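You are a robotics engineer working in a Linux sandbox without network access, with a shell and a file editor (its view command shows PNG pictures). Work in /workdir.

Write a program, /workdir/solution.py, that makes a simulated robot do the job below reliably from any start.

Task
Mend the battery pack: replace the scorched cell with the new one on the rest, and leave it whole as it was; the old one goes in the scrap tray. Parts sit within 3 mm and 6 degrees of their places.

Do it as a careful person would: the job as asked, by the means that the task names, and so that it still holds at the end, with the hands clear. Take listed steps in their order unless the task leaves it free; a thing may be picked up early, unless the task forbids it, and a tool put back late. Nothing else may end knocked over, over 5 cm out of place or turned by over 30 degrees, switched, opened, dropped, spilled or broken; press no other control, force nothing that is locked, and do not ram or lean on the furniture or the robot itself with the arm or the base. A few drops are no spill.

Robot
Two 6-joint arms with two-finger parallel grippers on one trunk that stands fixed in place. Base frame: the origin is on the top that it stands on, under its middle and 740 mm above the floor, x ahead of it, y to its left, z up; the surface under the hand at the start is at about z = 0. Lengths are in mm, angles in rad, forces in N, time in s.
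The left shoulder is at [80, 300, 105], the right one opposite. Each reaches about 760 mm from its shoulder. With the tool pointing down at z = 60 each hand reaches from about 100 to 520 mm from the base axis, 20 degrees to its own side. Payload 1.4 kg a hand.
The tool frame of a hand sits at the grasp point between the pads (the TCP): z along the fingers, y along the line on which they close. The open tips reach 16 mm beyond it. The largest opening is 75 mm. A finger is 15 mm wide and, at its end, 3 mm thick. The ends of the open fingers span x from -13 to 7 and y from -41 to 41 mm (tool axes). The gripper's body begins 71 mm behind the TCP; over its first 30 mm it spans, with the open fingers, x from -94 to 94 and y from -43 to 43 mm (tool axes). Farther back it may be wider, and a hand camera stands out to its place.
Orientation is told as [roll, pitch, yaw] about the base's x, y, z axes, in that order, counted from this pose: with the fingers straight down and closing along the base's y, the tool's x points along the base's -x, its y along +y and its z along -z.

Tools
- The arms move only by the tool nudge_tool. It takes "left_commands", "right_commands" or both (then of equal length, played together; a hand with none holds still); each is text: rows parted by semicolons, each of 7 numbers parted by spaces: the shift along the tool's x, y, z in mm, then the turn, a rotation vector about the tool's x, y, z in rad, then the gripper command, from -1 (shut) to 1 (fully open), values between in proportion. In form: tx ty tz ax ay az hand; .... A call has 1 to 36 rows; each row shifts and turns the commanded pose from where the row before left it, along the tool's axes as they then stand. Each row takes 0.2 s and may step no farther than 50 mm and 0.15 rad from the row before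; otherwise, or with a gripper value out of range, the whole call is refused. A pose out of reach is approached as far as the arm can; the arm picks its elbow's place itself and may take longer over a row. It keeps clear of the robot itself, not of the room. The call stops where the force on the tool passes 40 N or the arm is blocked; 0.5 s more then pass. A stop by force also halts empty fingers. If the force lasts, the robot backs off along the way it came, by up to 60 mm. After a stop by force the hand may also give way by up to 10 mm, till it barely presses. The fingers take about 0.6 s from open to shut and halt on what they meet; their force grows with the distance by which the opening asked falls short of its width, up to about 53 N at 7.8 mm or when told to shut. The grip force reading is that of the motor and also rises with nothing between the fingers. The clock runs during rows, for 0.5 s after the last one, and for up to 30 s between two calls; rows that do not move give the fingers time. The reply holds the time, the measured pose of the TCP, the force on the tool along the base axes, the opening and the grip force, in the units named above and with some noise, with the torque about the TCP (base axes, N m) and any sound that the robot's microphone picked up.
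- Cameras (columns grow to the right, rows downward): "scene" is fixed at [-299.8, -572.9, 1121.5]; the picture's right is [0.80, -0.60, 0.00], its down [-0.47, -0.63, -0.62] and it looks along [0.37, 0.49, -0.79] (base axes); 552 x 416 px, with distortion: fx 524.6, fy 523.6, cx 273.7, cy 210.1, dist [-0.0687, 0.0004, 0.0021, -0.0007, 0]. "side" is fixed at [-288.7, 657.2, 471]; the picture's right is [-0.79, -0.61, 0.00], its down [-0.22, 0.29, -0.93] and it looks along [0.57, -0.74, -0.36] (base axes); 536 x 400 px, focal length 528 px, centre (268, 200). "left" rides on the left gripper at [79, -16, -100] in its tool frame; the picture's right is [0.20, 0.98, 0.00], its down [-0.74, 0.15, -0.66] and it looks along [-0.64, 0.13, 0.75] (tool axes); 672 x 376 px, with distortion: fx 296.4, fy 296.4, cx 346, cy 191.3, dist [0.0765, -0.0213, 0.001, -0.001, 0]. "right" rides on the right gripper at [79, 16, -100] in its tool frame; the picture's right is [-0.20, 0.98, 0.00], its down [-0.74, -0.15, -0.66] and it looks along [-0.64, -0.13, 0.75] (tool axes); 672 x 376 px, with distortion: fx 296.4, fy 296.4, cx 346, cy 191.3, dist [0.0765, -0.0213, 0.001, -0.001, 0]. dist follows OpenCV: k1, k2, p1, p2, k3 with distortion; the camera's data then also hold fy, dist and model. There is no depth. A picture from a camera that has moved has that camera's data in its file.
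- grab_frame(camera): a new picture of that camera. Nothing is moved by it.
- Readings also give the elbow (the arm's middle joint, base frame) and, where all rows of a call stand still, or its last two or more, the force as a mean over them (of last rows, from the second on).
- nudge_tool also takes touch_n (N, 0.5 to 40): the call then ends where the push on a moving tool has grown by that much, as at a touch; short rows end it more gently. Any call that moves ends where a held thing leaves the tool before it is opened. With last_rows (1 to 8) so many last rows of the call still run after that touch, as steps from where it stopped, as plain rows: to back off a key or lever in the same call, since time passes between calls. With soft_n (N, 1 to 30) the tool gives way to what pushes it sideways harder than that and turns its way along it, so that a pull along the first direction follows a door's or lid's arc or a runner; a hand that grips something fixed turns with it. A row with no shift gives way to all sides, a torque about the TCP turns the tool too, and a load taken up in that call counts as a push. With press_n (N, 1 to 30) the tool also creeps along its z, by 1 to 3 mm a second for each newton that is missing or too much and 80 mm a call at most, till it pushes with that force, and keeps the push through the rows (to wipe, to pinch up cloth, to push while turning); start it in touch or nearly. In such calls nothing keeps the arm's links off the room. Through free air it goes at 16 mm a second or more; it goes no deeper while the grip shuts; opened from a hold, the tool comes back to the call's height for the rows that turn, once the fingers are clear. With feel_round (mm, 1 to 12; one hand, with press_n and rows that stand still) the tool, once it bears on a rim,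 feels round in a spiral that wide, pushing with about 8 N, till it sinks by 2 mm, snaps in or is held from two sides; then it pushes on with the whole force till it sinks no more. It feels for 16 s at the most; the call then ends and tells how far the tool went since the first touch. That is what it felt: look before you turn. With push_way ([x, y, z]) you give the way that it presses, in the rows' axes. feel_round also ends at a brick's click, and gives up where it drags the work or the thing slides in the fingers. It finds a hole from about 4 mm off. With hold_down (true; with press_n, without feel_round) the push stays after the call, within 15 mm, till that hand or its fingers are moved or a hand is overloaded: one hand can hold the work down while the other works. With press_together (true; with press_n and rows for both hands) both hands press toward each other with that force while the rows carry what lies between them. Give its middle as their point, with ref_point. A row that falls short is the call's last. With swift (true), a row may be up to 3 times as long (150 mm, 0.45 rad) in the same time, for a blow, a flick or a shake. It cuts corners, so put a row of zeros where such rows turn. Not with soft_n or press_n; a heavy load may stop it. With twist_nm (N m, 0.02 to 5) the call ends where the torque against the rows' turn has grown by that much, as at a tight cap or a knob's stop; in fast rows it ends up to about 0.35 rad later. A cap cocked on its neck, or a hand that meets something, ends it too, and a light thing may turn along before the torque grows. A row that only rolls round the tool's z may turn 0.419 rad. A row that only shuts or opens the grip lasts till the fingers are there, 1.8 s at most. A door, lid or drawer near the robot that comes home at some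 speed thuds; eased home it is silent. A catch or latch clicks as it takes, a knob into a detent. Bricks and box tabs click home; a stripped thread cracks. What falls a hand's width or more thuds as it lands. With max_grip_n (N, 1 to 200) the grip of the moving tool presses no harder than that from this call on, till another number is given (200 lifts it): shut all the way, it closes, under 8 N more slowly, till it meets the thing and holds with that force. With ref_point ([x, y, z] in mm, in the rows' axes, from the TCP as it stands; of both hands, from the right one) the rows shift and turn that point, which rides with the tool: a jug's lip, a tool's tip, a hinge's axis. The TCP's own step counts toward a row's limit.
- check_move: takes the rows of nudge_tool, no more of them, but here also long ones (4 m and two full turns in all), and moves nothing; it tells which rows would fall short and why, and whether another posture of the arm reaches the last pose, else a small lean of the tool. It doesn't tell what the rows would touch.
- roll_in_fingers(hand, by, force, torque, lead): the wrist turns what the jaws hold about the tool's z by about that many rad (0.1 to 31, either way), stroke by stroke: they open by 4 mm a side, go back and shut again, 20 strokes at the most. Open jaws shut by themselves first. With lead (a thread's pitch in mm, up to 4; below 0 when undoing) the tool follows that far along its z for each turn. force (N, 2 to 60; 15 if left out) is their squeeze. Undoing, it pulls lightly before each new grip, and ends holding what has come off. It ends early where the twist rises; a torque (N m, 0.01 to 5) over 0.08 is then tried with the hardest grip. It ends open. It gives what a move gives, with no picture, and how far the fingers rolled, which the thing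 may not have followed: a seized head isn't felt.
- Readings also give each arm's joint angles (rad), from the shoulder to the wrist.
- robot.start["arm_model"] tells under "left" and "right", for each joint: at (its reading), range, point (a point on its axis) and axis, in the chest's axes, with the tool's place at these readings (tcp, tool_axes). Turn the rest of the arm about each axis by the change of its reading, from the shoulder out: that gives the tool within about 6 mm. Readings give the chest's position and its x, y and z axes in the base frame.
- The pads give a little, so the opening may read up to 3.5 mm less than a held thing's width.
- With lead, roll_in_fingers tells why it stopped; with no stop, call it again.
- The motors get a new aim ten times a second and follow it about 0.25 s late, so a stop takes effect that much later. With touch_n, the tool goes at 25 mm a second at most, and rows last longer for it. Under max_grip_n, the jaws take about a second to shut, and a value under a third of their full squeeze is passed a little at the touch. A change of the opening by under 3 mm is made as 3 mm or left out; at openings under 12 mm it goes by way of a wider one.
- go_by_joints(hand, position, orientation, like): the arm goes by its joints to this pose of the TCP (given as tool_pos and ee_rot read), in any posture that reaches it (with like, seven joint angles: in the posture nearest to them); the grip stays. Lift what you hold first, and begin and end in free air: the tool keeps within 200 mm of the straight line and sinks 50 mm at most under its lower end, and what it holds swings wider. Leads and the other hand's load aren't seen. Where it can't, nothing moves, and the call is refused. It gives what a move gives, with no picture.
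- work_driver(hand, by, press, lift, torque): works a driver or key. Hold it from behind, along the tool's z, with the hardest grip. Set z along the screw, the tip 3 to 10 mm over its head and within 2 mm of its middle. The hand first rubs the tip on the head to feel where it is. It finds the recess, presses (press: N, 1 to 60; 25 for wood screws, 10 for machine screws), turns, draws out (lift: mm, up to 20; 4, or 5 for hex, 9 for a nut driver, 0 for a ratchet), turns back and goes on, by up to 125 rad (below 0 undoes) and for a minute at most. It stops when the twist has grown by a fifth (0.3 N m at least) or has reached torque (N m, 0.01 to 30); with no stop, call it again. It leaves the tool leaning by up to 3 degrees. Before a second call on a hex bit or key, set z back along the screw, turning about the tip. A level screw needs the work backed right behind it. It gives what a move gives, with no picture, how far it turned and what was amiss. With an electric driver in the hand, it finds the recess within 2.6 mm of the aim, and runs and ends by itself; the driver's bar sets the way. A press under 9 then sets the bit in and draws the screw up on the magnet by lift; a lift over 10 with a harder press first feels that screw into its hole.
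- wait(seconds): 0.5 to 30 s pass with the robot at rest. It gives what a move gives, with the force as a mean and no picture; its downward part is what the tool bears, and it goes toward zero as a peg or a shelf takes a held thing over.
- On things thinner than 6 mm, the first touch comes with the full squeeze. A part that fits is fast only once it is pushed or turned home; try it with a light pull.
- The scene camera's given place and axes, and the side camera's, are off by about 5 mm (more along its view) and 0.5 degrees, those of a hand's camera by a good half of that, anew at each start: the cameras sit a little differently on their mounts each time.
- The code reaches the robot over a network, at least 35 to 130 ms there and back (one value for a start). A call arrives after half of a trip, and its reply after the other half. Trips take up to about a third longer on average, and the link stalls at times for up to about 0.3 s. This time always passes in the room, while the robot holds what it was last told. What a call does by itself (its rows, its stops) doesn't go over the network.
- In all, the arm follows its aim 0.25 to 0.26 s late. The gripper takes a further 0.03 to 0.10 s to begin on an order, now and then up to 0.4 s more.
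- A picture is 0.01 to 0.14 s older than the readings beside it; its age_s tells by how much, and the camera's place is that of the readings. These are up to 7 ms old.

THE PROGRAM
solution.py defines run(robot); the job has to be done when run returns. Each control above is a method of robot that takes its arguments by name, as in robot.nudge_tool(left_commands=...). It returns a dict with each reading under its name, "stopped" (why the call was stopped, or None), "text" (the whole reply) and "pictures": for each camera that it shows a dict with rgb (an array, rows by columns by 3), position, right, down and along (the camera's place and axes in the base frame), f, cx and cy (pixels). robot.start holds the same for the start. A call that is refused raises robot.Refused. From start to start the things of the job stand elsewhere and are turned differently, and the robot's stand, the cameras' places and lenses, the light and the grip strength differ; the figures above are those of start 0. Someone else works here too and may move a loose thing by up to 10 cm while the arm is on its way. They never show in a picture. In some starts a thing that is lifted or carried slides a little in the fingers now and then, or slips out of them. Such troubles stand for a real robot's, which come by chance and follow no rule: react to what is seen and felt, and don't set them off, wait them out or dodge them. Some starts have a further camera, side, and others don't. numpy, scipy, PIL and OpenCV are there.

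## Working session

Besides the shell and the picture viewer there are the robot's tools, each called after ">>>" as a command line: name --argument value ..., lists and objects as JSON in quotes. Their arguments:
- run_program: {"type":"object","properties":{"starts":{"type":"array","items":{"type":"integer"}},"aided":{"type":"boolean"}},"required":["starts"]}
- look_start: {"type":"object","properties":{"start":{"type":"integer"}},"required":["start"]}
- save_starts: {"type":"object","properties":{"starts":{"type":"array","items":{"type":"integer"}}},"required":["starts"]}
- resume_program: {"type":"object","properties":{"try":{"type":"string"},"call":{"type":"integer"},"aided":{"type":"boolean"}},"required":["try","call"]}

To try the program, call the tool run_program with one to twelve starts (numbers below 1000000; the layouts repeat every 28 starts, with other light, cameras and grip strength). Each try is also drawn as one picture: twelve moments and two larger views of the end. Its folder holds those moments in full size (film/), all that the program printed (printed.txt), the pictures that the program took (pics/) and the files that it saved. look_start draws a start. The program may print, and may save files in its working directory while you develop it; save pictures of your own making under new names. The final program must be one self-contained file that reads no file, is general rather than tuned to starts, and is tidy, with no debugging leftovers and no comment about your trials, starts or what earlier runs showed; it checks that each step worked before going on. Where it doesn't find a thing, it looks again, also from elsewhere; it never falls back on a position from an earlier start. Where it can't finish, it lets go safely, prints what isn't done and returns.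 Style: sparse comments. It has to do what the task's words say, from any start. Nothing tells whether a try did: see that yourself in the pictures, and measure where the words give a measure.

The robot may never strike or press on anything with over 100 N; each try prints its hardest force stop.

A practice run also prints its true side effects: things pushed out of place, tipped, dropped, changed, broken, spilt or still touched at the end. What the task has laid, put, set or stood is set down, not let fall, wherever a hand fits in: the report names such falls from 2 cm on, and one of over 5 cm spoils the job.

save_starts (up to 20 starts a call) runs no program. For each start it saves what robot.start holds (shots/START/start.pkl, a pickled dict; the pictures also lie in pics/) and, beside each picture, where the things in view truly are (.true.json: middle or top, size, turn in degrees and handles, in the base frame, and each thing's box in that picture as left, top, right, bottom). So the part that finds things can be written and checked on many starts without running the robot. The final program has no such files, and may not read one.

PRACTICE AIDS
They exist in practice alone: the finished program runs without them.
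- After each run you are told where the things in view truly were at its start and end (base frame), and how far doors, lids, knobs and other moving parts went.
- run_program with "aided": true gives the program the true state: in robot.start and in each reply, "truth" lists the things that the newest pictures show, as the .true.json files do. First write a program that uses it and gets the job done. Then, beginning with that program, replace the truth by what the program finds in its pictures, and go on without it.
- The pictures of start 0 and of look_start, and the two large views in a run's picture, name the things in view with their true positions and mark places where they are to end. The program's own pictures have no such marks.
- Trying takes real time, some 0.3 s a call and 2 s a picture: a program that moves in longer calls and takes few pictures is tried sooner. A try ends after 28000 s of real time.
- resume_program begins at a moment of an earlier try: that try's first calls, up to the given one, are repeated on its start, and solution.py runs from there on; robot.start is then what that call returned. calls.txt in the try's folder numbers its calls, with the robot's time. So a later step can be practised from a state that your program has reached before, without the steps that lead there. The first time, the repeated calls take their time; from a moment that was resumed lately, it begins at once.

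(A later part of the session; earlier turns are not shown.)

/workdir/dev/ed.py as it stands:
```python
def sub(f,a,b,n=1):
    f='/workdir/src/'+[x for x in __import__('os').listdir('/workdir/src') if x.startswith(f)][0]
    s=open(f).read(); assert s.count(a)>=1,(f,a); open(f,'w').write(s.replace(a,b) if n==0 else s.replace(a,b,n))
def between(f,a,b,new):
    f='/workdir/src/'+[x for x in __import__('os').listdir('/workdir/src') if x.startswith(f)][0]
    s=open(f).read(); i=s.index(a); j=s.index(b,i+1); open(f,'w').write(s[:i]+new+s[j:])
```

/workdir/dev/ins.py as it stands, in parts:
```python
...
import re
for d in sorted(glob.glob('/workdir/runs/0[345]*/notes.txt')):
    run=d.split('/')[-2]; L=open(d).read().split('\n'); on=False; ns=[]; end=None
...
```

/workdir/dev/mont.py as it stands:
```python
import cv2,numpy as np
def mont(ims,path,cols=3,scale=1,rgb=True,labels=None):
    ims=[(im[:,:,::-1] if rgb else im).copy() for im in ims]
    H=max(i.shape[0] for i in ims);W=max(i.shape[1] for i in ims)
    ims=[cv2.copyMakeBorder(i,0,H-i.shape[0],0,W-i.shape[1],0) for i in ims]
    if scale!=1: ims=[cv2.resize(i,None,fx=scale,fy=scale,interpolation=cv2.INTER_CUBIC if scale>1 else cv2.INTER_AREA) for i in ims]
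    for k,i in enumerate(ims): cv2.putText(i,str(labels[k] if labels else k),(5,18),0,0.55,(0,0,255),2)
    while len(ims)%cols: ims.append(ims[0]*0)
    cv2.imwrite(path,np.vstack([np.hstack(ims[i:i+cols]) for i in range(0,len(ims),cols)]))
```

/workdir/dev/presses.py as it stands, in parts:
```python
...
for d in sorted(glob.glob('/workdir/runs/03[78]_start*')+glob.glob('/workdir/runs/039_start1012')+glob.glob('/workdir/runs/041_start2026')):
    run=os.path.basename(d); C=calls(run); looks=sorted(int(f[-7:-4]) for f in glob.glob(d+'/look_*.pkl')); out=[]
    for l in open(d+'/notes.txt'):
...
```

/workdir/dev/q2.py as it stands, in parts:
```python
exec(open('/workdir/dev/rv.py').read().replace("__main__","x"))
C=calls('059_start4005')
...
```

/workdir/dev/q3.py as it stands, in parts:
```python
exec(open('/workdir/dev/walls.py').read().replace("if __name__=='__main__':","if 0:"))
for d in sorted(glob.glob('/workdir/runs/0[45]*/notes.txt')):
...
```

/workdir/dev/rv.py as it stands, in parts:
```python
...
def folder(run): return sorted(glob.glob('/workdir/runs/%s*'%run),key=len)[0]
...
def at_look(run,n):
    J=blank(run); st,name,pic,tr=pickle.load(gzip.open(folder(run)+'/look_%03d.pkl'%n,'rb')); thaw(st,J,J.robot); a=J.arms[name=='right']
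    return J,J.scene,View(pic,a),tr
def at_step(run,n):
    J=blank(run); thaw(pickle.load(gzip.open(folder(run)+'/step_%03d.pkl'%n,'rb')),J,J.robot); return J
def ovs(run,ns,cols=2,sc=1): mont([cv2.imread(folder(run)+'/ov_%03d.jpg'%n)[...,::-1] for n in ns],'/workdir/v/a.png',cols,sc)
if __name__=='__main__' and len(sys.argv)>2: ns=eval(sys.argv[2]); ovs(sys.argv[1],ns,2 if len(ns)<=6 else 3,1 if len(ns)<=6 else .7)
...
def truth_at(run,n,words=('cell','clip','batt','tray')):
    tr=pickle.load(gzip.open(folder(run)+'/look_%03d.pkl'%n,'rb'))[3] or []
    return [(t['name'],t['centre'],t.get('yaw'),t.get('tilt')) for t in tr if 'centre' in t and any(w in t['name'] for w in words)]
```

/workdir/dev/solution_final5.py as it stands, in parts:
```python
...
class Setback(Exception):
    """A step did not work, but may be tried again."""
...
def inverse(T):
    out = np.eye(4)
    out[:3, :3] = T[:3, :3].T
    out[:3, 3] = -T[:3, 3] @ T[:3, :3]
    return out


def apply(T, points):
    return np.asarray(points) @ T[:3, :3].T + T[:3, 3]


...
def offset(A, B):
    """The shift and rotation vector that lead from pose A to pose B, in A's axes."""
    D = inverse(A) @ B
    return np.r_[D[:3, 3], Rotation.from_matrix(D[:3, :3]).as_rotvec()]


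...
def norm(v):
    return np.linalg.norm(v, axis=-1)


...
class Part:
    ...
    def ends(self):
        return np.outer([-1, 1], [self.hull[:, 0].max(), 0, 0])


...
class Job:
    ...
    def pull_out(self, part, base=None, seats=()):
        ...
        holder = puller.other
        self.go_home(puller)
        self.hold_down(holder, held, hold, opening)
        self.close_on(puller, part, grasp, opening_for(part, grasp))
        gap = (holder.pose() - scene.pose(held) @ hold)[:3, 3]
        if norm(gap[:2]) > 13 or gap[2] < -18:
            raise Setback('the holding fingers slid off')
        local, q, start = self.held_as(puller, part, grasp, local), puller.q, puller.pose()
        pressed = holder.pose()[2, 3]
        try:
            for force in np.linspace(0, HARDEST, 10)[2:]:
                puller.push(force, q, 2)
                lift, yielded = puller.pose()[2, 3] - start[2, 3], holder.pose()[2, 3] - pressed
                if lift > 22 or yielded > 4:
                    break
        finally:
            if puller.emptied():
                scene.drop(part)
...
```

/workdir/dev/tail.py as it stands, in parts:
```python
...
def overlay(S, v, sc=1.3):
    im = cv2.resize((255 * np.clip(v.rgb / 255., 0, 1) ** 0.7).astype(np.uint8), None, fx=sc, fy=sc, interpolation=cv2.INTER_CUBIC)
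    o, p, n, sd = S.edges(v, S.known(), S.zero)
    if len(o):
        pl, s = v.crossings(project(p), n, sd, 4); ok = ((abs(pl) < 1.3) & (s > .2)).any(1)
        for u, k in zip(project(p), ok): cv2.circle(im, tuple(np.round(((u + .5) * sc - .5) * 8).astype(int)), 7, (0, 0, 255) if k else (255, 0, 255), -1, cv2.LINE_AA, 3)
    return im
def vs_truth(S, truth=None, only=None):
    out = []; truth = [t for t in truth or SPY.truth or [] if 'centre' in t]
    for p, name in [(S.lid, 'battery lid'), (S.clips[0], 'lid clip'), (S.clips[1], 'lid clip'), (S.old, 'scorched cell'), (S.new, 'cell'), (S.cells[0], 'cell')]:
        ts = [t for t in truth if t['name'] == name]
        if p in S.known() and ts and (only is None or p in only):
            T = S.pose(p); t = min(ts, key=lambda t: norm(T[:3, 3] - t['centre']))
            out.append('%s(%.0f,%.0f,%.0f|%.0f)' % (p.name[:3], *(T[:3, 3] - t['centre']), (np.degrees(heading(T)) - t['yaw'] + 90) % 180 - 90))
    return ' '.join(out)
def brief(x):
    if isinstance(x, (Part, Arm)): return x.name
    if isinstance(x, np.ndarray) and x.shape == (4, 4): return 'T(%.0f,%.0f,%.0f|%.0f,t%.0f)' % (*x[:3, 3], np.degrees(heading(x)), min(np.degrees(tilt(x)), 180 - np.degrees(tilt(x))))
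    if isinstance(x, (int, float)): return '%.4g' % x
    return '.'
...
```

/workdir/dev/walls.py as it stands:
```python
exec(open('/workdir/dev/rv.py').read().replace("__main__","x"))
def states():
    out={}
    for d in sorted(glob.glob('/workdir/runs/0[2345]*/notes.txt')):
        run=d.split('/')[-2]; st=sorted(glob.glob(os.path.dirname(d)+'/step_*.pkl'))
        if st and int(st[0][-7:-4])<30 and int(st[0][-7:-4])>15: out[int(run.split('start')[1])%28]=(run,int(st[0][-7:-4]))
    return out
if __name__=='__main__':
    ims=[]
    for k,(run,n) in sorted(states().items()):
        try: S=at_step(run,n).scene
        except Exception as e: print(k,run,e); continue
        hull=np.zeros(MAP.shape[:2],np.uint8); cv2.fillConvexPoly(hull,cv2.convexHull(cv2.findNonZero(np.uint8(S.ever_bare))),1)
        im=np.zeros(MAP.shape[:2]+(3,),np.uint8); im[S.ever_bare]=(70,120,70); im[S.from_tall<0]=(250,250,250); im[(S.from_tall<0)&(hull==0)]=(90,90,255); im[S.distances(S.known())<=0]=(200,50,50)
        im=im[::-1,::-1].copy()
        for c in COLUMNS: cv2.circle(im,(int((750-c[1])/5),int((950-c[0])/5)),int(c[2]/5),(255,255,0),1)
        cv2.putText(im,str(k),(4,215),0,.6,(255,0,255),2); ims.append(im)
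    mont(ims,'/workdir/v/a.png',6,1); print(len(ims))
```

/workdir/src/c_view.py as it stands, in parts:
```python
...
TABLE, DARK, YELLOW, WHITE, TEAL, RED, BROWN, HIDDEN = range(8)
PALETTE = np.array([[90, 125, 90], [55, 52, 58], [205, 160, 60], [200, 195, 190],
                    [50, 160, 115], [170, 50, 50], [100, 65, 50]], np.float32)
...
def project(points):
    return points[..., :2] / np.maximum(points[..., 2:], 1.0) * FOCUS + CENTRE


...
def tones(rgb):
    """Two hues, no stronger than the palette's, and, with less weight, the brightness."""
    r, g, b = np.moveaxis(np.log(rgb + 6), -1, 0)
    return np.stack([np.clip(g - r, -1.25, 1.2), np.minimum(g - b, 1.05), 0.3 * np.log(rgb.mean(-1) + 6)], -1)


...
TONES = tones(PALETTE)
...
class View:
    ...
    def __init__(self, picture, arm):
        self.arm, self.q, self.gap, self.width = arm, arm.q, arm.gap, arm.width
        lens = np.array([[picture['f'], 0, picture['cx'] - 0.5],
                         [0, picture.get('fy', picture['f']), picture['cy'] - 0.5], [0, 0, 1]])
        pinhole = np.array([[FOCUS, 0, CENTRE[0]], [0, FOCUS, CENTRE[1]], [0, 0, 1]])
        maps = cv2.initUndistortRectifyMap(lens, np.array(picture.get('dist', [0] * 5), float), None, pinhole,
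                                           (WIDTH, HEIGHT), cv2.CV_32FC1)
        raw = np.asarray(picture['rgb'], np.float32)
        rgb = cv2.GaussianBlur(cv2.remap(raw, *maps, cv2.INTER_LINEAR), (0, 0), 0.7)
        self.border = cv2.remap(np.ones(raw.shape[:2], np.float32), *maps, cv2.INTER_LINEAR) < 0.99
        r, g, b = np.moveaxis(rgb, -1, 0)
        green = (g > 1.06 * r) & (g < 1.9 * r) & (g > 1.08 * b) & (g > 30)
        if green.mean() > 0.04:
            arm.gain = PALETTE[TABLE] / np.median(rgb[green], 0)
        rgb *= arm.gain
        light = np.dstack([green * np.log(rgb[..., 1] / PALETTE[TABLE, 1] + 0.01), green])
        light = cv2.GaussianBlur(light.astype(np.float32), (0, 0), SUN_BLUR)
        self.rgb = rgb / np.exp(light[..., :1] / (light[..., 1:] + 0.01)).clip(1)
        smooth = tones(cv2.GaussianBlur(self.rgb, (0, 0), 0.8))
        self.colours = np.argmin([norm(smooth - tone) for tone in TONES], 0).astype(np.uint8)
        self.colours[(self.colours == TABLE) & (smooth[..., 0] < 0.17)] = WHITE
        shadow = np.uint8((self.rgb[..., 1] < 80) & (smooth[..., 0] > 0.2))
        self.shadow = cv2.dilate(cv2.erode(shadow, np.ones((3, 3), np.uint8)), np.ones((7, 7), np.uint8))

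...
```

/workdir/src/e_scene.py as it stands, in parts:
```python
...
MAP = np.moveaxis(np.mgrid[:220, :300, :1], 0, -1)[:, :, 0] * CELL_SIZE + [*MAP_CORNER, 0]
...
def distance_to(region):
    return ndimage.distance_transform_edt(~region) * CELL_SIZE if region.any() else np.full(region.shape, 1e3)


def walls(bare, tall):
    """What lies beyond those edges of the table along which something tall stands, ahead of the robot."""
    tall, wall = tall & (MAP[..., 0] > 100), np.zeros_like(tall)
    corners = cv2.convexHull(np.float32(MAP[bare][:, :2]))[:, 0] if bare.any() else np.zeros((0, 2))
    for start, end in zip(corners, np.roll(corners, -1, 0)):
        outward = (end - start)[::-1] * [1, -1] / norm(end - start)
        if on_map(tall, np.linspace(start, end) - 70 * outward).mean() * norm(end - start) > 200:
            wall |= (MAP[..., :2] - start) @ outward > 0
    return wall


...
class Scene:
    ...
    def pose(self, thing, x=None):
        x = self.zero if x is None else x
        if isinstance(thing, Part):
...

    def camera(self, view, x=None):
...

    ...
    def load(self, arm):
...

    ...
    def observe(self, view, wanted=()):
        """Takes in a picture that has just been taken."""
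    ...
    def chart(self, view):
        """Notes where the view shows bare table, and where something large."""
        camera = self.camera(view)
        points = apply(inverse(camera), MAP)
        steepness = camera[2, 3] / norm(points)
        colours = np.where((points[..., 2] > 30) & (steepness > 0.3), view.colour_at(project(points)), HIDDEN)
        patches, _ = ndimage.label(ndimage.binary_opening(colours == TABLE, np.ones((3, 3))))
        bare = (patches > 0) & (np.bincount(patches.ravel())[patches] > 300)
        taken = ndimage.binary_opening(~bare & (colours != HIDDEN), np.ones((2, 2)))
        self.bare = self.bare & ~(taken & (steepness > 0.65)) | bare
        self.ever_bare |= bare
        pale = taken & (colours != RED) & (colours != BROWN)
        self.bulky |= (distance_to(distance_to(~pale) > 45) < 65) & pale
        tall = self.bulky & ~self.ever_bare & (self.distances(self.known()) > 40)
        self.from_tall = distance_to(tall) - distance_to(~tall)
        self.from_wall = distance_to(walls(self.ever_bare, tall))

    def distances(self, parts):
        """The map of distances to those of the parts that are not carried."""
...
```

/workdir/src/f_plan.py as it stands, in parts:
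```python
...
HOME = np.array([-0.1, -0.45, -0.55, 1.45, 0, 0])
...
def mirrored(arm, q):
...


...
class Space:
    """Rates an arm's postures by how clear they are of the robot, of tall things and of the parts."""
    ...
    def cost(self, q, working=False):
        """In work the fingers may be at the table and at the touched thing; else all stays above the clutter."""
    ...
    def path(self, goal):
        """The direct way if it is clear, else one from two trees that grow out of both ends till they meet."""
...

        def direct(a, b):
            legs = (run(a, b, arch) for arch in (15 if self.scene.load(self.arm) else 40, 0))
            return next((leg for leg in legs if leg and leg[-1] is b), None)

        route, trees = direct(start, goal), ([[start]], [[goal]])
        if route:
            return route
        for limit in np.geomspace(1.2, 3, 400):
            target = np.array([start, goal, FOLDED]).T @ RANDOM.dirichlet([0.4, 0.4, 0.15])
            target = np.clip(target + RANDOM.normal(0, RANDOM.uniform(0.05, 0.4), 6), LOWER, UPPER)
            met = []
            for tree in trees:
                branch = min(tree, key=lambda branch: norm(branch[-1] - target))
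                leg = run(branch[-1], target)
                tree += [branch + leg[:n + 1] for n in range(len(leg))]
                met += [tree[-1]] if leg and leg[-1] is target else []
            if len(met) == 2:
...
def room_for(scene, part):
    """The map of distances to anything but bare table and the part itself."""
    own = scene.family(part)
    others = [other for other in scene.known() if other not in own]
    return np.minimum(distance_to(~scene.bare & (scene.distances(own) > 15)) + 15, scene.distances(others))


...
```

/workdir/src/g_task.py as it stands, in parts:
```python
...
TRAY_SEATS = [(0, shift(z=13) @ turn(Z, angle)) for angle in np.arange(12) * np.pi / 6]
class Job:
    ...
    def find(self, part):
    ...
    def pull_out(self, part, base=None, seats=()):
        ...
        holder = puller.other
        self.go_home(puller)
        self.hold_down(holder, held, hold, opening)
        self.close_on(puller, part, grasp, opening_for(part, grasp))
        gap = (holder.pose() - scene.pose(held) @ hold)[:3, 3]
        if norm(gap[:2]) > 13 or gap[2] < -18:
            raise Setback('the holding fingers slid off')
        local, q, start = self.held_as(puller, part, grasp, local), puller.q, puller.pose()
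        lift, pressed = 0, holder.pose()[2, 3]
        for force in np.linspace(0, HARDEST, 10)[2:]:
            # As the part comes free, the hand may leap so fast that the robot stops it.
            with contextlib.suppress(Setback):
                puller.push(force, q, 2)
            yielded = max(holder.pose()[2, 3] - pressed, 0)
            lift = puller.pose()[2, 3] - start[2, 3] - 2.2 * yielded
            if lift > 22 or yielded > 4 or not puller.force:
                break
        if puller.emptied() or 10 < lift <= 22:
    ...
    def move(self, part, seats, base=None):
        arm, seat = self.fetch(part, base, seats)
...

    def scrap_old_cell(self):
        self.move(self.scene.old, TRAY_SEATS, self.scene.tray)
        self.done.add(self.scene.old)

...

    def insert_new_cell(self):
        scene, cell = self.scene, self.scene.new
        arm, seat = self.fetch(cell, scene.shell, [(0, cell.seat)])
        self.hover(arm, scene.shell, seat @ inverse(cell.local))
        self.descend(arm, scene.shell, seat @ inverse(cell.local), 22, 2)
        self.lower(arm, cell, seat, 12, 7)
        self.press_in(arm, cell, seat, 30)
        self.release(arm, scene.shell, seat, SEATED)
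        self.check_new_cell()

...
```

```bash
cd /workdir && python3 - <<'E'
exec(open('/workdir/dev/ed.py').read())
sub('g', "        lift, pressed = 0, holder.pose()[2, 3]\n", "        pressed = holder.pose()[2, 3]\n")
between('g', "    def scrap_old_cell(self):\n", "    def insert_new_cell(self):\n", '''    def in_tray(self):
        scene = self.scene
        self.find(scene.tray)
        self.find(scene.old)
        return (abs(offset(scene.pose(scene.tray), scene.pose(scene.old))[:3]) < (52, 37, 30)).all()

    def scrap_old_cell(self):
        if self.scene.old.parent or not self.in_tray():
            self.move(self.scene.old, TRAY_SEATS, self.scene.tray)
        self.done.add(self.scene.old)
        self.scene.old.dropped = False

    def check_tray(self):
        scene = self.scene
        scene.tray.seen = scene.old.seen = None
        if not self.in_tray():
            self.done.remove(scene.old)
            raise Setback('the scorched cell is not in the tray')
        self.done.add(scene.tray)

''')
sub('e', '''def walls(bare, tall):
    """What lies beyond those edges of the table along which something tall stands, ahead of the robot."""
    tall, wall = tall & (MAP[..., 0] > 100), np.zeros_like(tall)
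    corners = cv2.convexHull(np.float32(MAP[bare][:, :2]))[:, 0] if bare.any() else np.zeros((0, 2))
''', '''def largest(region):
    patches, _ = ndimage.label(region)
    return region & (patches == np.bincount(patches[region], minlength=1).argmax())


def walls(table, tall):
    """What lies beyond those edges of the table along which something tall stands, ahead of the robot."""
    tall, wall = tall & (MAP[..., 0] > 100), np.zeros_like(tall)
    corners = cv2.convexHull(np.float32(MAP[table][:, :2]))[:, 0] if table.any() else np.zeros((0, 2))
''')
sub('e', "distance_to(walls(self.ever_bare, tall))", "distance_to(walls(largest(self.ever_bare), tall))")
sub('f', '''    return np.minimum(distance_to(~scene.bare & (scene.distances(own) > 15)) + 15, scene.distances(others))
''', '''    bare = scene.bare & largest(scene.ever_bare)
    return np.minimum(distance_to(~bare & (scene.distances(own) > 15)) + 15, scene.distances(others))
''')
sub('f', "        for limit in np.geomspace(1.2, 3, 400):\n", "        for limit in np.r_[np.geomspace(1.2, 3, 400), np.arange(3, min(max(ends[0][1], ends[1][1]), 20) + 2, 0.1)]:\n")
E
cat > dev/q5.py <<'E'
exec(open('/workdir/dev/walls.py').read().replace("if __name__=='__main__':","if 0:"))
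ims=[];seen={}
for d in sorted(glob.glob('/workdir/runs/0[345]*/notes.txt')):
    run=d.split('/')[-2]; st=sorted(glob.glob(os.path.dirname(d)+'/step_*.pkl'))
    if not st or not 15<int(st[0][-7:-4])<30: continue
    try: J=at_step(run,int(st[0][-7:-4])); S=J.scene
    except Exception as e: continue
    tall=S.from_tall<0; w=walls(largest(S.ever_bare),tall); S.from_wall=distance_to(w)
    k=int(run.split('start')[1])%28
    cs=[round(Space(S,a,0).cost(mirrored(a,HOME)),1) for a in J.arms]
    col=w[(450+150)//5]; ys=MAP[0,:,1]
    l=ys[col&(ys>0)].min(initial=999); r=ys[col&(ys<0)].max(initial=-999); f=MAP[:,0,0][w[:,150]&(MAP[:,0,0]>0)].min(initial=999)
    seen.setdefault(k,[]).append('%s L%d R%d F%d home%s'%(run[:3],l,r,f,max(cs)))
for k in sorted(seen): print(k,' | '.join(seen[k][-5:]))
E
python3 dev/q5.py
```

```text
0 030 L999 R-999 F660 home0.6 | 032 L999 R-999 F655 home0.6 | 034 L999 R-999 F650 home0.6 | 038 L999 R-999 F645 home0.6
1 038 L999 R-999 F645 home0.4 | 039 L999 R-999 F645 home0.4 | 059 L999 R-999 F645 home0.4
2 030 L999 R-999 F700 home0.4 | 038 L999 R-999 F695 home0.4
3 034 L245 R-999 F680 home0.7 | 039 L240 R-999 F685 home0.6 | 041 L240 R-999 F675 home0.6 | 056 L245 R-999 F680 home0.6 | 059 L245 R-999 F680 home0.7
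4 030 L999 R-999 F735 home0.7 | 032 L999 R-999 F730 home0.7 | 034 L999 R-999 F730 home0.7 | 039 L999 R-999 F725 home0.6
5 034 L999 R-255 F690 home0.6 | 035 L999 R-255 F695 home0.6 | 036 L999 R-260 F695 home0.6 | 056 L999 R-260 F695 home0.6 | 059 L999 R-255 F685 home0.7
6 030 L999 R-999 F705 home0.4 | 032 L999 R-999 F710 home0.6 | 035 L999 R-999 F710 home0.6 | 039 L999 R-999 F720 home0.6 | 041 L999 R-999 F715 home0.6
7 035 L999 R-285 F720 home0.6 | 056 L999 R-285 F715 home0.6 | 059 L999 R-280 F715 home0.6
8 030 L999 R-999 F730 home0.4 | 034 L999 R-999 F730 home0.6
9 032 L235 R-999 F680 home0.6 | 034 L235 R-999 F680 home0.6 | 056 L230 R-999 F670 home0.6 | 059 L230 R-999 F680 home0.6 | 059 L235 R-999 F685 home0.6
10 035 L999 R-999 F765 home0.6 | 036 L999 R-999 F760 home0.6 | 041 L999 R-999 F750 home0.5
11 035 L999 R-999 F745 home0.5 | 043 L999 R-999 F740 home0.6 | 053 L999 R-999 F745 home0.5 | 054 L999 R-999 F740 home0.6
12 035 L999 R-999 F730 home0.6 | 043 L999 R-999 F725 home0.6
13 035 L999 R-275 F710 home0.6 | 059 L999 R-285 F715 home0.6
14 036 L260 R-999 F720 home0.6 | 059 L260 R-999 F715 home0.6
15 036 L999 R-999 F765 home0.5 | 053 L999 R-999 F765 home0.4
16 036 L999 R-999 F755 home0.6 | 043 L999 R-999 F755 home0.6 | 047 L999 R-999 F755 home0.6
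17 036 L999 R-999 F745 home0.5
18 036 L999 R-999 F745 home0.7 | 053 L999 R-999 F745 home0.7 | 054 L999 R-999 F745 home0.7
19 037 L999 R-255 F695 home0.5 | 043 L999 R-255 F695 home0.5 | 047 L999 R-255 F695 home0.6 | 047 L999 R-255 F695 home0.5 | 059 L999 R-250 F690 home0.5
20 037 L999 R-999 F725 home0.6 | 038 L999 R-999 F730 home0.4 | 053 L999 R-999 F730 home0.6
21 043 L999 R-455 F999 home0.7 | 053 L999 R-445 F999 home0.7 | 059 L999 R-445 F999 home0.7 | 059 L999 R-450 F999 home0.7 | 059 L999 R-445 F999 home0.7
22 037 L999 R-999 F760 home0.6
23 037 L999 R-999 F690 home0.4 | 038 L999 R-999 F695 home0.4 | 038 L999 R-999 F690 home0.4
24 037 L999 R-999 F730 home0.4
25 037 L999 R-999 F750 home0.6 | 053 L999 R-999 F745 home0.4 | 054 L999 R-999 F745 home0.4
26 037 L999 R-999 F745 home0.4
27 037 L999 R-999 F750 home0.4
```

```bash
cd /workdir && cat > dev/q6.py <<'E'
exec(open('/workdir/dev/rv.py').read().replace("__main__","x"))
run=sys.argv[1]; ims=[]
for n in eval(sys.argv[2]):
    J,S,v,tr=at_look(run,n)
    pic=pickle.load(gzip.open(folder(run)+'/look_%03d.pkl'%n,'rb'))[2]
    S.observe(v,[S.shell])
    cols=np.vstack([PALETTE,[[0,0,255]]]).astype(np.uint8)[v.colours]
    ims+=[np.asarray(pic['rgb']),cols]
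    for c in S.clips:
        p=project(apply(inverse(S.camera(v))@S.pose(c),[[0,0,13.3]]))[0].round().astype(int)
        if 0<=p[0]<672 and 0<=p[1]<376: print(n,v.arm.gain,v.rgb[p[1],p[0]],tones(v.rgb[p[1],p[0]]),v.colours[p[1],p[0]])
print(TONES)
mont(ims,'/workdir/v/a.png',2,1)
E
python3 dev/q6.py 059_start4025 "[6,8,12]"
```

```text
6 [0.49 0.61 0.64] [125.31 155.37 103.01] [0.21 0.39 1.47] 0
8 [0.55 0.69 0.73] [138.03 171.75 104.75] [0.21 0.47 1.49] 0
8 [0.55 0.69 0.73] [136.76 170.3  104.82] [0.21 0.46 1.49] 0
12 [0.46 0.58 0.6 ] [117.63 146.73 102.18] [0.21 0.34 1.46] 0
12 [0.46 0.58 0.6 ] [117.49 146.57  98.61] [0.21 0.38 1.45] 0
[[ 0.31  0.31  1.4 ]
 [-0.05 -0.1   1.23]
 [-0.24  0.92  1.5 ]
 [-0.02  0.03  1.59]
 [ 1.09  0.32  1.42]
 [-1.15  0.    1.37]
 [-0.4   0.24  1.31]]
```

View /workdir/v/a.png

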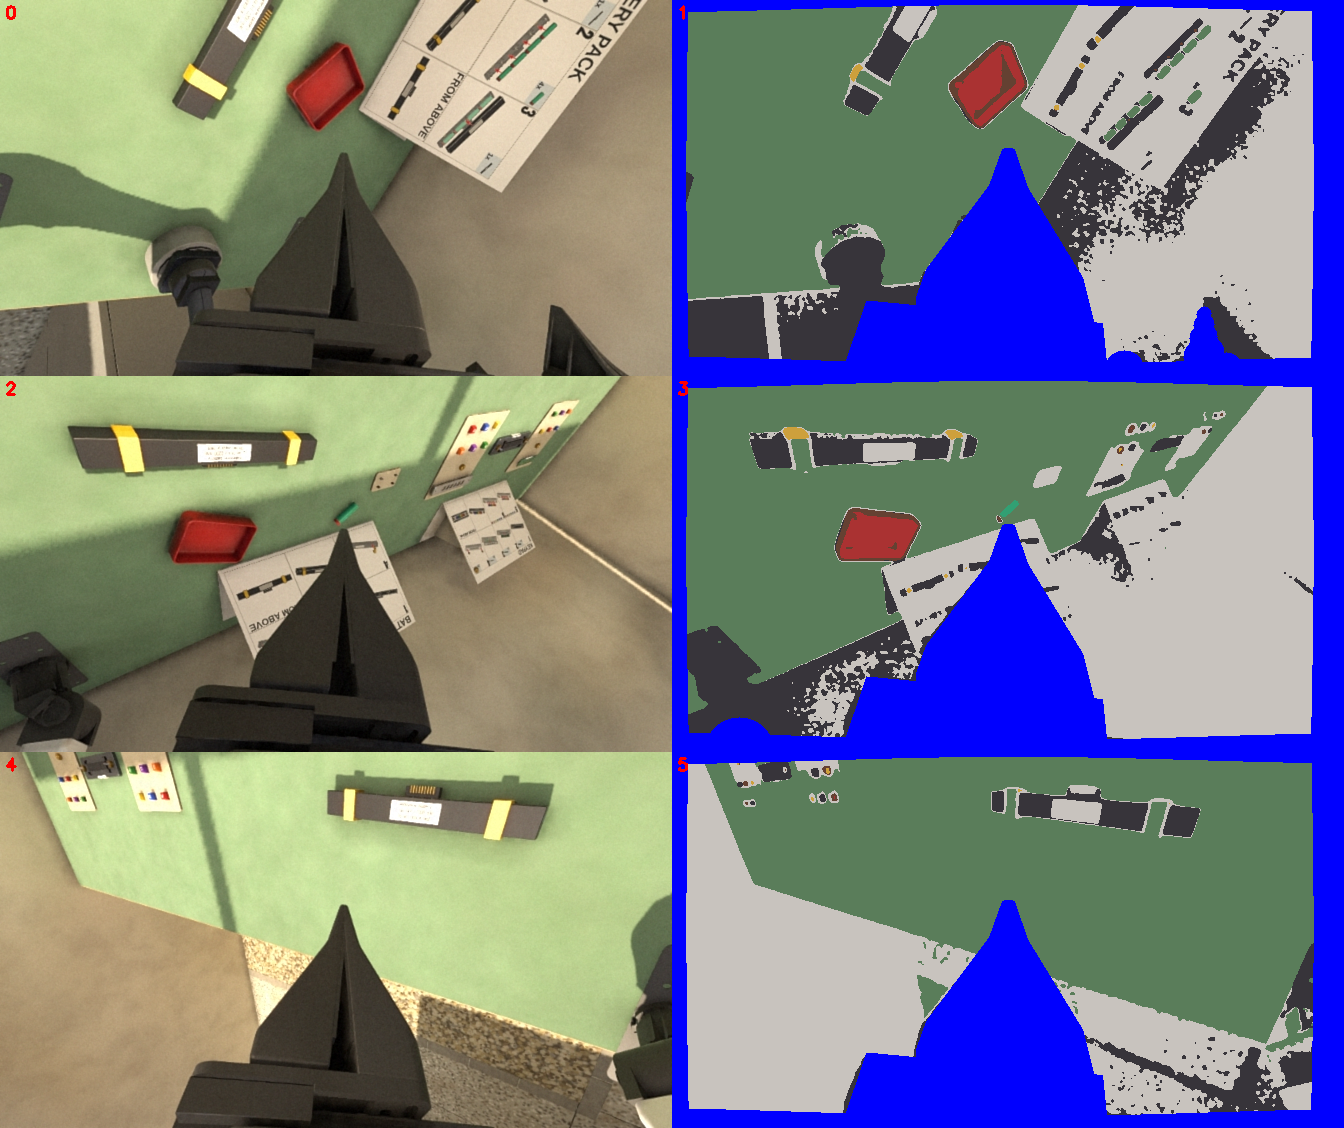

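```bash
cd /workdir && cat dev/ev.py dev/evc.py; cat > dev/q7.py <<'E'
exec(open('/workdir/dev/rv.py').read().replace("__main__","x"))
out=[]
for d in sorted(glob.glob('/workdir/runs/0[345]*/notes.txt')):
    D=os.path.dirname(d); fs=sorted(glob.glob(D+'/look_*.pkl')); hit=[]
    for f in fs[::3]:
        try: pic=pickle.load(gzip.open(f,'rb'))[2]
        except Exception: continue
        r,g,b=np.moveaxis(np.asarray(pic['rgb']).astype(int),-1,0)
        m=(r>=250)&(g>225)&(b<0.78*g)
        m=ndimage.binary_opening(m,np.ones((4,4)))
        if m.sum()>100: hit.append(int(f[-7:-4]))
    if hit: print(D.split('/')[-1],len(hit),'of',len(fs[::3]),hit[:12],flush=True)
E
time python3 dev/q7.py
```

```text
# replay logged looks with the present source: ev.py OUT "run globs"
exec(open('/workdir/dev/rv.py').read().replace("__main__","x"))
import re
from multiprocessing import Pool
def one(d):
    run=os.path.basename(d); out=[]
    for l in open(d+'/notes.txt'):
        m=re.match(r' *(\d+) +[\d.]+ +look ([lr]) (.*?) (OK|MISS)',l)
        if not m or int(m[1])<22: continue
        n=int(m[1]); J,S,v,tr=at_look(run,n)
        for c in S.clips:
            if c.laid is None: c.laid=c.local
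        cand=[p for p in S.parts if p.name==m[3] and not isinstance(p.parent,Part)]
        if len(cand)>1:
            cam=S.camera(v)[:3,3]; cand=sorted([p for p in cand if p.local is not None],key=lambda p:(p.parent is not v.arm,norm(S.pose(p)[:3,3]-v.arm.pose()[:3,3])))
        if not cand: continue
        root=cand[0]; t=time.process_time(); S.observe(v,[root]); load=S.load(v.arm)
        out.append((run,n,root.name,root.seen is v,load and load.name,load and load.seen is v,(inverse(v.arm.pose())@S.pose(root)) if root.local is not None else None,load and load.local,time.process_time()-t))
    return out
ds=[d for g in sys.argv[2].split() for d in sorted(glob.glob('/workdir/runs/%s*'%g)) if os.path.exists(d+'/notes.txt')]
with Pool(2) as p: R=sum(p.map(one,ds,1),[])
pickle.dump(R,open(sys.argv[1],'wb')); print(len(R))
import pickle,sys,numpy as np,collections
A,B=[{r[:2]:r for r in pickle.load(open(f,'rb'))} for f in sys.argv[1:3]]
c=collections.defaultdict(lambda:np.zeros(3,int)); big=[]; ds=[]
for k in A:
    if k not in B: continue
    a,b=A[k],B[k]; c[a[2]]+=[1,a[3],b[3]]
    if a[4]: c['held '+a[4]]+=[1,a[5],b[5]]
    if a[3] and b[3]:
        d=np.linalg.norm(a[6][:3,3]-b[6][:3,3]); ds.append(d)
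        if d>1.5: big.append((k,a[2],round(d,1)))
    if a[4] and np.linalg.norm(a[7][:3,3]-b[7][:3,3])>1.5: big.append((k,'held '+a[4],a[5],b[5],round(np.linalg.norm(a[7][:3,3]-b[7][:3,3]),1)))
    if a[3] and not b[3]: big.append((k,a[2],'LOST'))
for k,v in c.items(): print(k,v)
print(np.percentile(ds,[50,90,99]).round(2)); print(*big,sep='\n'); print('time',sum(r[8] for r in A.values()),sum(r[8] for r in B.values()))
035_start11 3 of 24 [10, 308, 319]
037_start20 1 of 24 [30]
039_start1011 2 of 37 [151, 166]
053_start3014 1 of 33 [17]
053_start3017 1 of 24 [10]
054_start3014 1 of 21 [17]
056_start3027 3 of 28 [24, 56, 98]
059_start4007 2 of 24 [46, 287]
059_start4009 3 of 29 [35, 112, 121]
059_start4025 2 of 3 [10, 17]
real	0m35.391s
user	0m32.983s
sys	0m0.994s
```

```bash
cd /workdir && cat > dev/q8.py <<'E'
exec(open('/workdir/dev/rv.py').read().replace("__main__","x"))
ims=[]
for run,n in [('035_start11',308),('037_start20',30),('039_start1011',151),('053_start3014',17),('056_start3027',56),('059_start4007',46),('059_start4009',112),('059_start4025',10)]:
    J,S,v,tr=at_look(run,n)
    raw=np.asarray(pickle.load(gzip.open(folder(run)+'/look_%03d.pkl'%n,'rb'))[2]['rgb'])
    r,g,b=np.moveaxis(raw.astype(int),-1,0)
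    m=ndimage.binary_opening((r>=250)&(g>200)&(b<0.85*g),np.ones((4,4)))
    lab,k=ndimage.label(m); sz=np.bincount(lab.ravel())[1:]
    t=(g>1.06*r)&(g>1.08*b)
    print(run,n,'gain',v.arm.gain,'table',np.median(raw[t],0),np.percentile(raw[t],95,0),[(int(sz[i]),np.median(raw[lab==i+1],0).astype(int).tolist()) for i in np.argsort(-sz)[:3]])
    cols=np.vstack([PALETTE,[[0,0,255]]]).astype(np.uint8)[v.colours]
    ims+=[raw,cols]
mont(ims,'/workdir/v/a.png',4,.66)
E
python3 dev/q8.py
```

```text
035_start11 308 gain [1.51 1.58 1.57] table [59. 78. 57.] [138. 176. 128.] [(275, [255, 248, 106])]
037_start20 30 gain [1.03 1.19 1.17] table [ 87. 105.  77.] [177. 203. 147.] [(449, [255, 255, 166]), (158, [255, 232, 75])]
039_start1011 151 gain [1.27 1.45 1.37] table [71. 86. 65.] [162. 189. 143.] [(404, [255, 230, 90])]
053_start3014 17 gain [0.69 0.77 0.74] table [130. 163. 122.] [143. 176. 133.] [(281, [255, 237, 79]), (225, [252, 241, 201])]
056_start3027 56 gain [0.64 0.77 0.81] table [141. 163. 112.] [158. 181. 129.] [(1442, [255, 235, 99])]
059_start4007 46 gain [0.68 0.77 0.74] table [133. 164. 123.] [151. 185. 138.] [(1952, [255, 244, 79])]
059_start4009 112 gain [1.39 1.63 1.57] table [65. 77. 57.] [160. 183. 134.] [(481, [255, 247, 114]), (178, [255, 206, 59]), (55, [254, 207, 58])]
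059_start4025 10 gain [0.46 0.57 0.59] table [196. 219. 151.] [205. 229. 160.] [(200, [255, 255, 161]), (182, [255, 255, 210]), (165, [255, 253, 191])]
```

View /workdir/v/a.png

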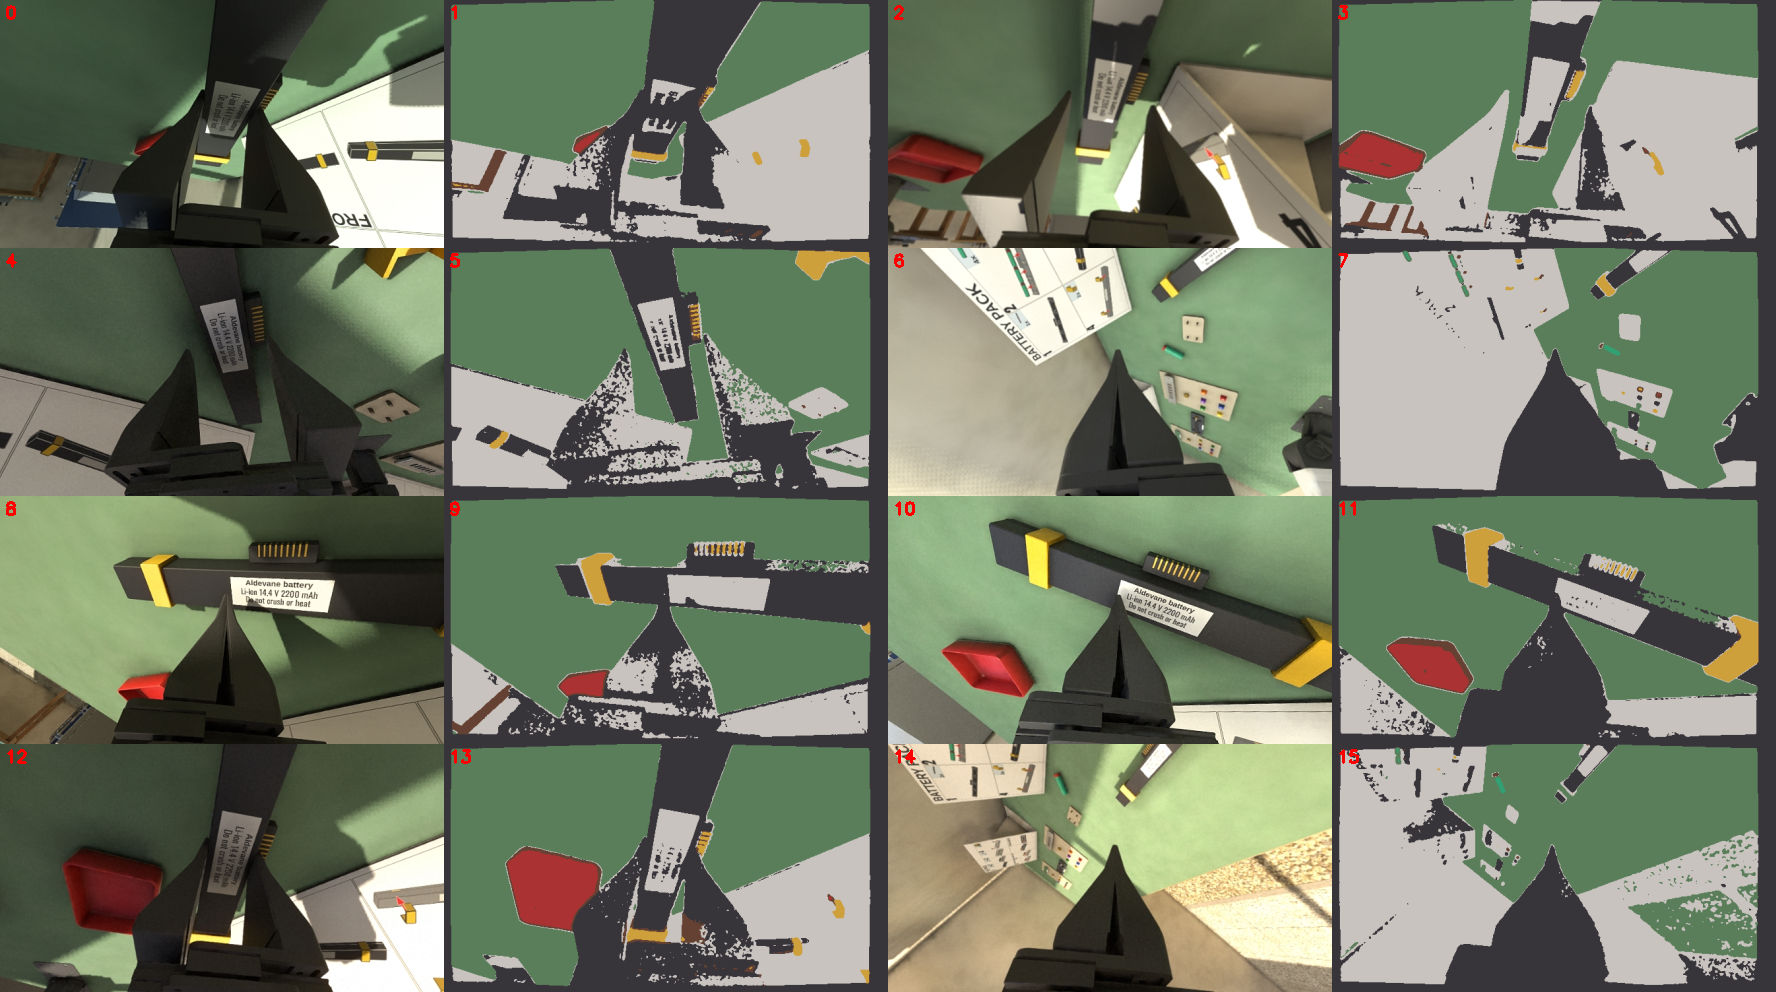

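```bash
cd /workdir && time python3 dev/ev.py /tmp/evA.pkl "059_start4007 059_start4009 056_start3027 037_start20 035_start11 039_start1011" && python3 - <<'E'
exec(open('/workdir/dev/ed.py').read())
sub('c', '''        rgb *= arm.gain
''', '''        # Where red and green are both clipped, only the blue tells yellow from white.
        glare, blue = np.clip((np.array([np.minimum(r, g) - 233, b - 180]) / 20)[..., None], 0, 1)
        rgb *= arm.gain
        hue = blue * PALETTE[WHITE] + (1 - blue) * PALETTE[YELLOW]
        rgb += glare * (hue * rgb[..., 1:2] / hue[..., 1:2] - rgb)
''')
E
python3 dev/ev.py /tmp/evB.pkl "059_start4007 059_start4009 056_start3027 037_start20 035_start11 039_start1011"; python3 dev/evc.py /tmp/evA.pkl /tmp/evB.pkl; python3 dev/q6.py 059_start4025 "[6,8,12]"
```

```text
439
439
pack [277 268 268]
held pack [12 12 12]
clip [78 77 78]
held clip [47 47 47]
lid [33 30 30]
held lid [16 12 12]
scorched cell [16 15 15]
held scorched cell [6 5 5]
scrap tray [10 10 10]
new cell [25 25 25]
held new cell [14 14 14]
[0.   0.03 0.77]
(('035_start11', 319), 'scorched cell', np.float64(8.9))
(('039_start1011', 99), 'clip', np.float64(1.5))
(('039_start1011', 424), 'clip', np.float64(9.4))
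time 214.26273601499992 249.57210154899988
6 [0.49 0.61 0.64] [198.97 155.29  58.24] [-0.24  0.92  1.49] 2
8 [0.55 0.69 0.73] [220.38 172.    64.5 ] [-0.24  0.93  1.52] 2
8 [0.55 0.69 0.73] [218.79 170.76  64.04] [-0.24  0.93  1.52] 2
12 [0.46 0.58 0.6 ] [187.81 146.58  54.97] [-0.24  0.92  1.47] 2
12 [0.46 0.58 0.6 ] [188.02 146.75  55.03] [-0.24  0.92  1.47] 2
[[ 0.31  0.31  1.4 ]
 [-0.05 -0.1   1.23]
 [-0.24  0.92  1.5 ]
 [-0.02  0.03  1.59]
 [ 1.09  0.32  1.42]
 [-1.15  0.    1.37]
 [-0.4   0.24  1.31]]
real	2m26.482s
user	4m45.827s
sys	0m2.352s
```

View /workdir/v/a.png

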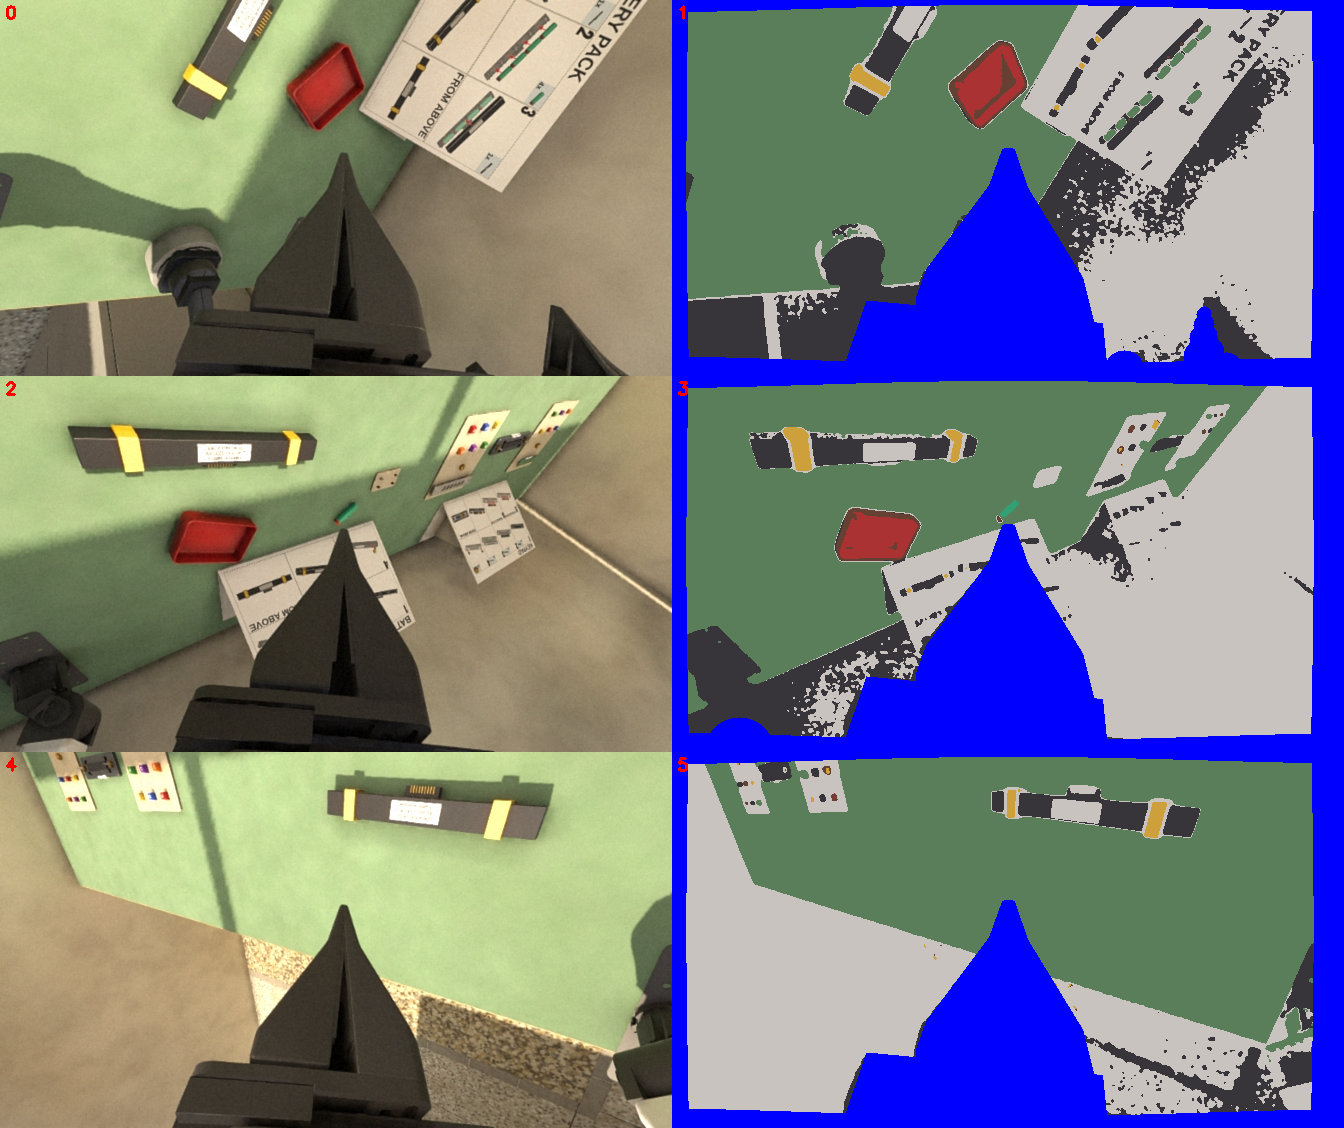

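```bash
cd /workdir && cat > dev/q9.py <<'E'
exec(open('/workdir/dev/rv.py').read().replace("__main__","x"))
A,B=[{r[:2]:r for r in pickle.load(open(f,'rb'))} for f in ('/tmp/evA.pkl','/tmp/evB.pkl')]
ims=[]
for run,n,name in [('035_start11',319,'scorched cell'),('039_start1011',424,'clip')]:
    J,S,v,tr=at_look(run,n)
    for c in S.clips:
        if c.laid is None: c.laid=c.local
    cand=sorted([p for p in S.parts if p.name==name and not isinstance(p.parent,Part)],key=lambda p:norm(S.pose(p)[:3,3]-v.arm.pose()[:3,3]))
    S.observe(v,[cand[0]])
    raw=np.asarray(pickle.load(gzip.open(folder(run)+'/look_%03d.pkl'%n,'rb'))[2]['rgb'])
    ims+=[cv2.resize(raw,None,fx=1.3,fy=1.3),overlay(S,v)]
    print(brief(v.arm.pose()@A[run,n][6]),brief(v.arm.pose()@B[run,n][6]),[t for t in truth_at(run,n) if name in t[0]],vs_truth(S,tr))
mont(ims,'/workdir/v/a.png',2,1)
E
python3 dev/q9.py
```

```text
T(455,-87,13|-73,t0) T(457,-80,9|105,t2) [('scorched cell', [457.0, -89.0, 13.0], -73.0, 8)] lid(-3,2,1|-0) cli(-2,1,0|-0) cli(-4,1,0|-0) sco(-0,9,-4|-2) new(-3,1,0|-0) cel(-59,127,0|-0)
T(138,-126,14|86,t2) T(136,-125,23|86,t1) [('lid clip', [269.0, -197.0, 15.0], 91.0, 0), ('lid clip', [150.0, -129.0, 28.0], 88.0, 179)] lid(-14,-1,0|-2) cli(-17,-1,-0|-2) cli(-14,4,-5|-2) sco(-17,-8,-0|-1) new(-13,-1,0|-2) cel(-16,-139,0|-2)
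```

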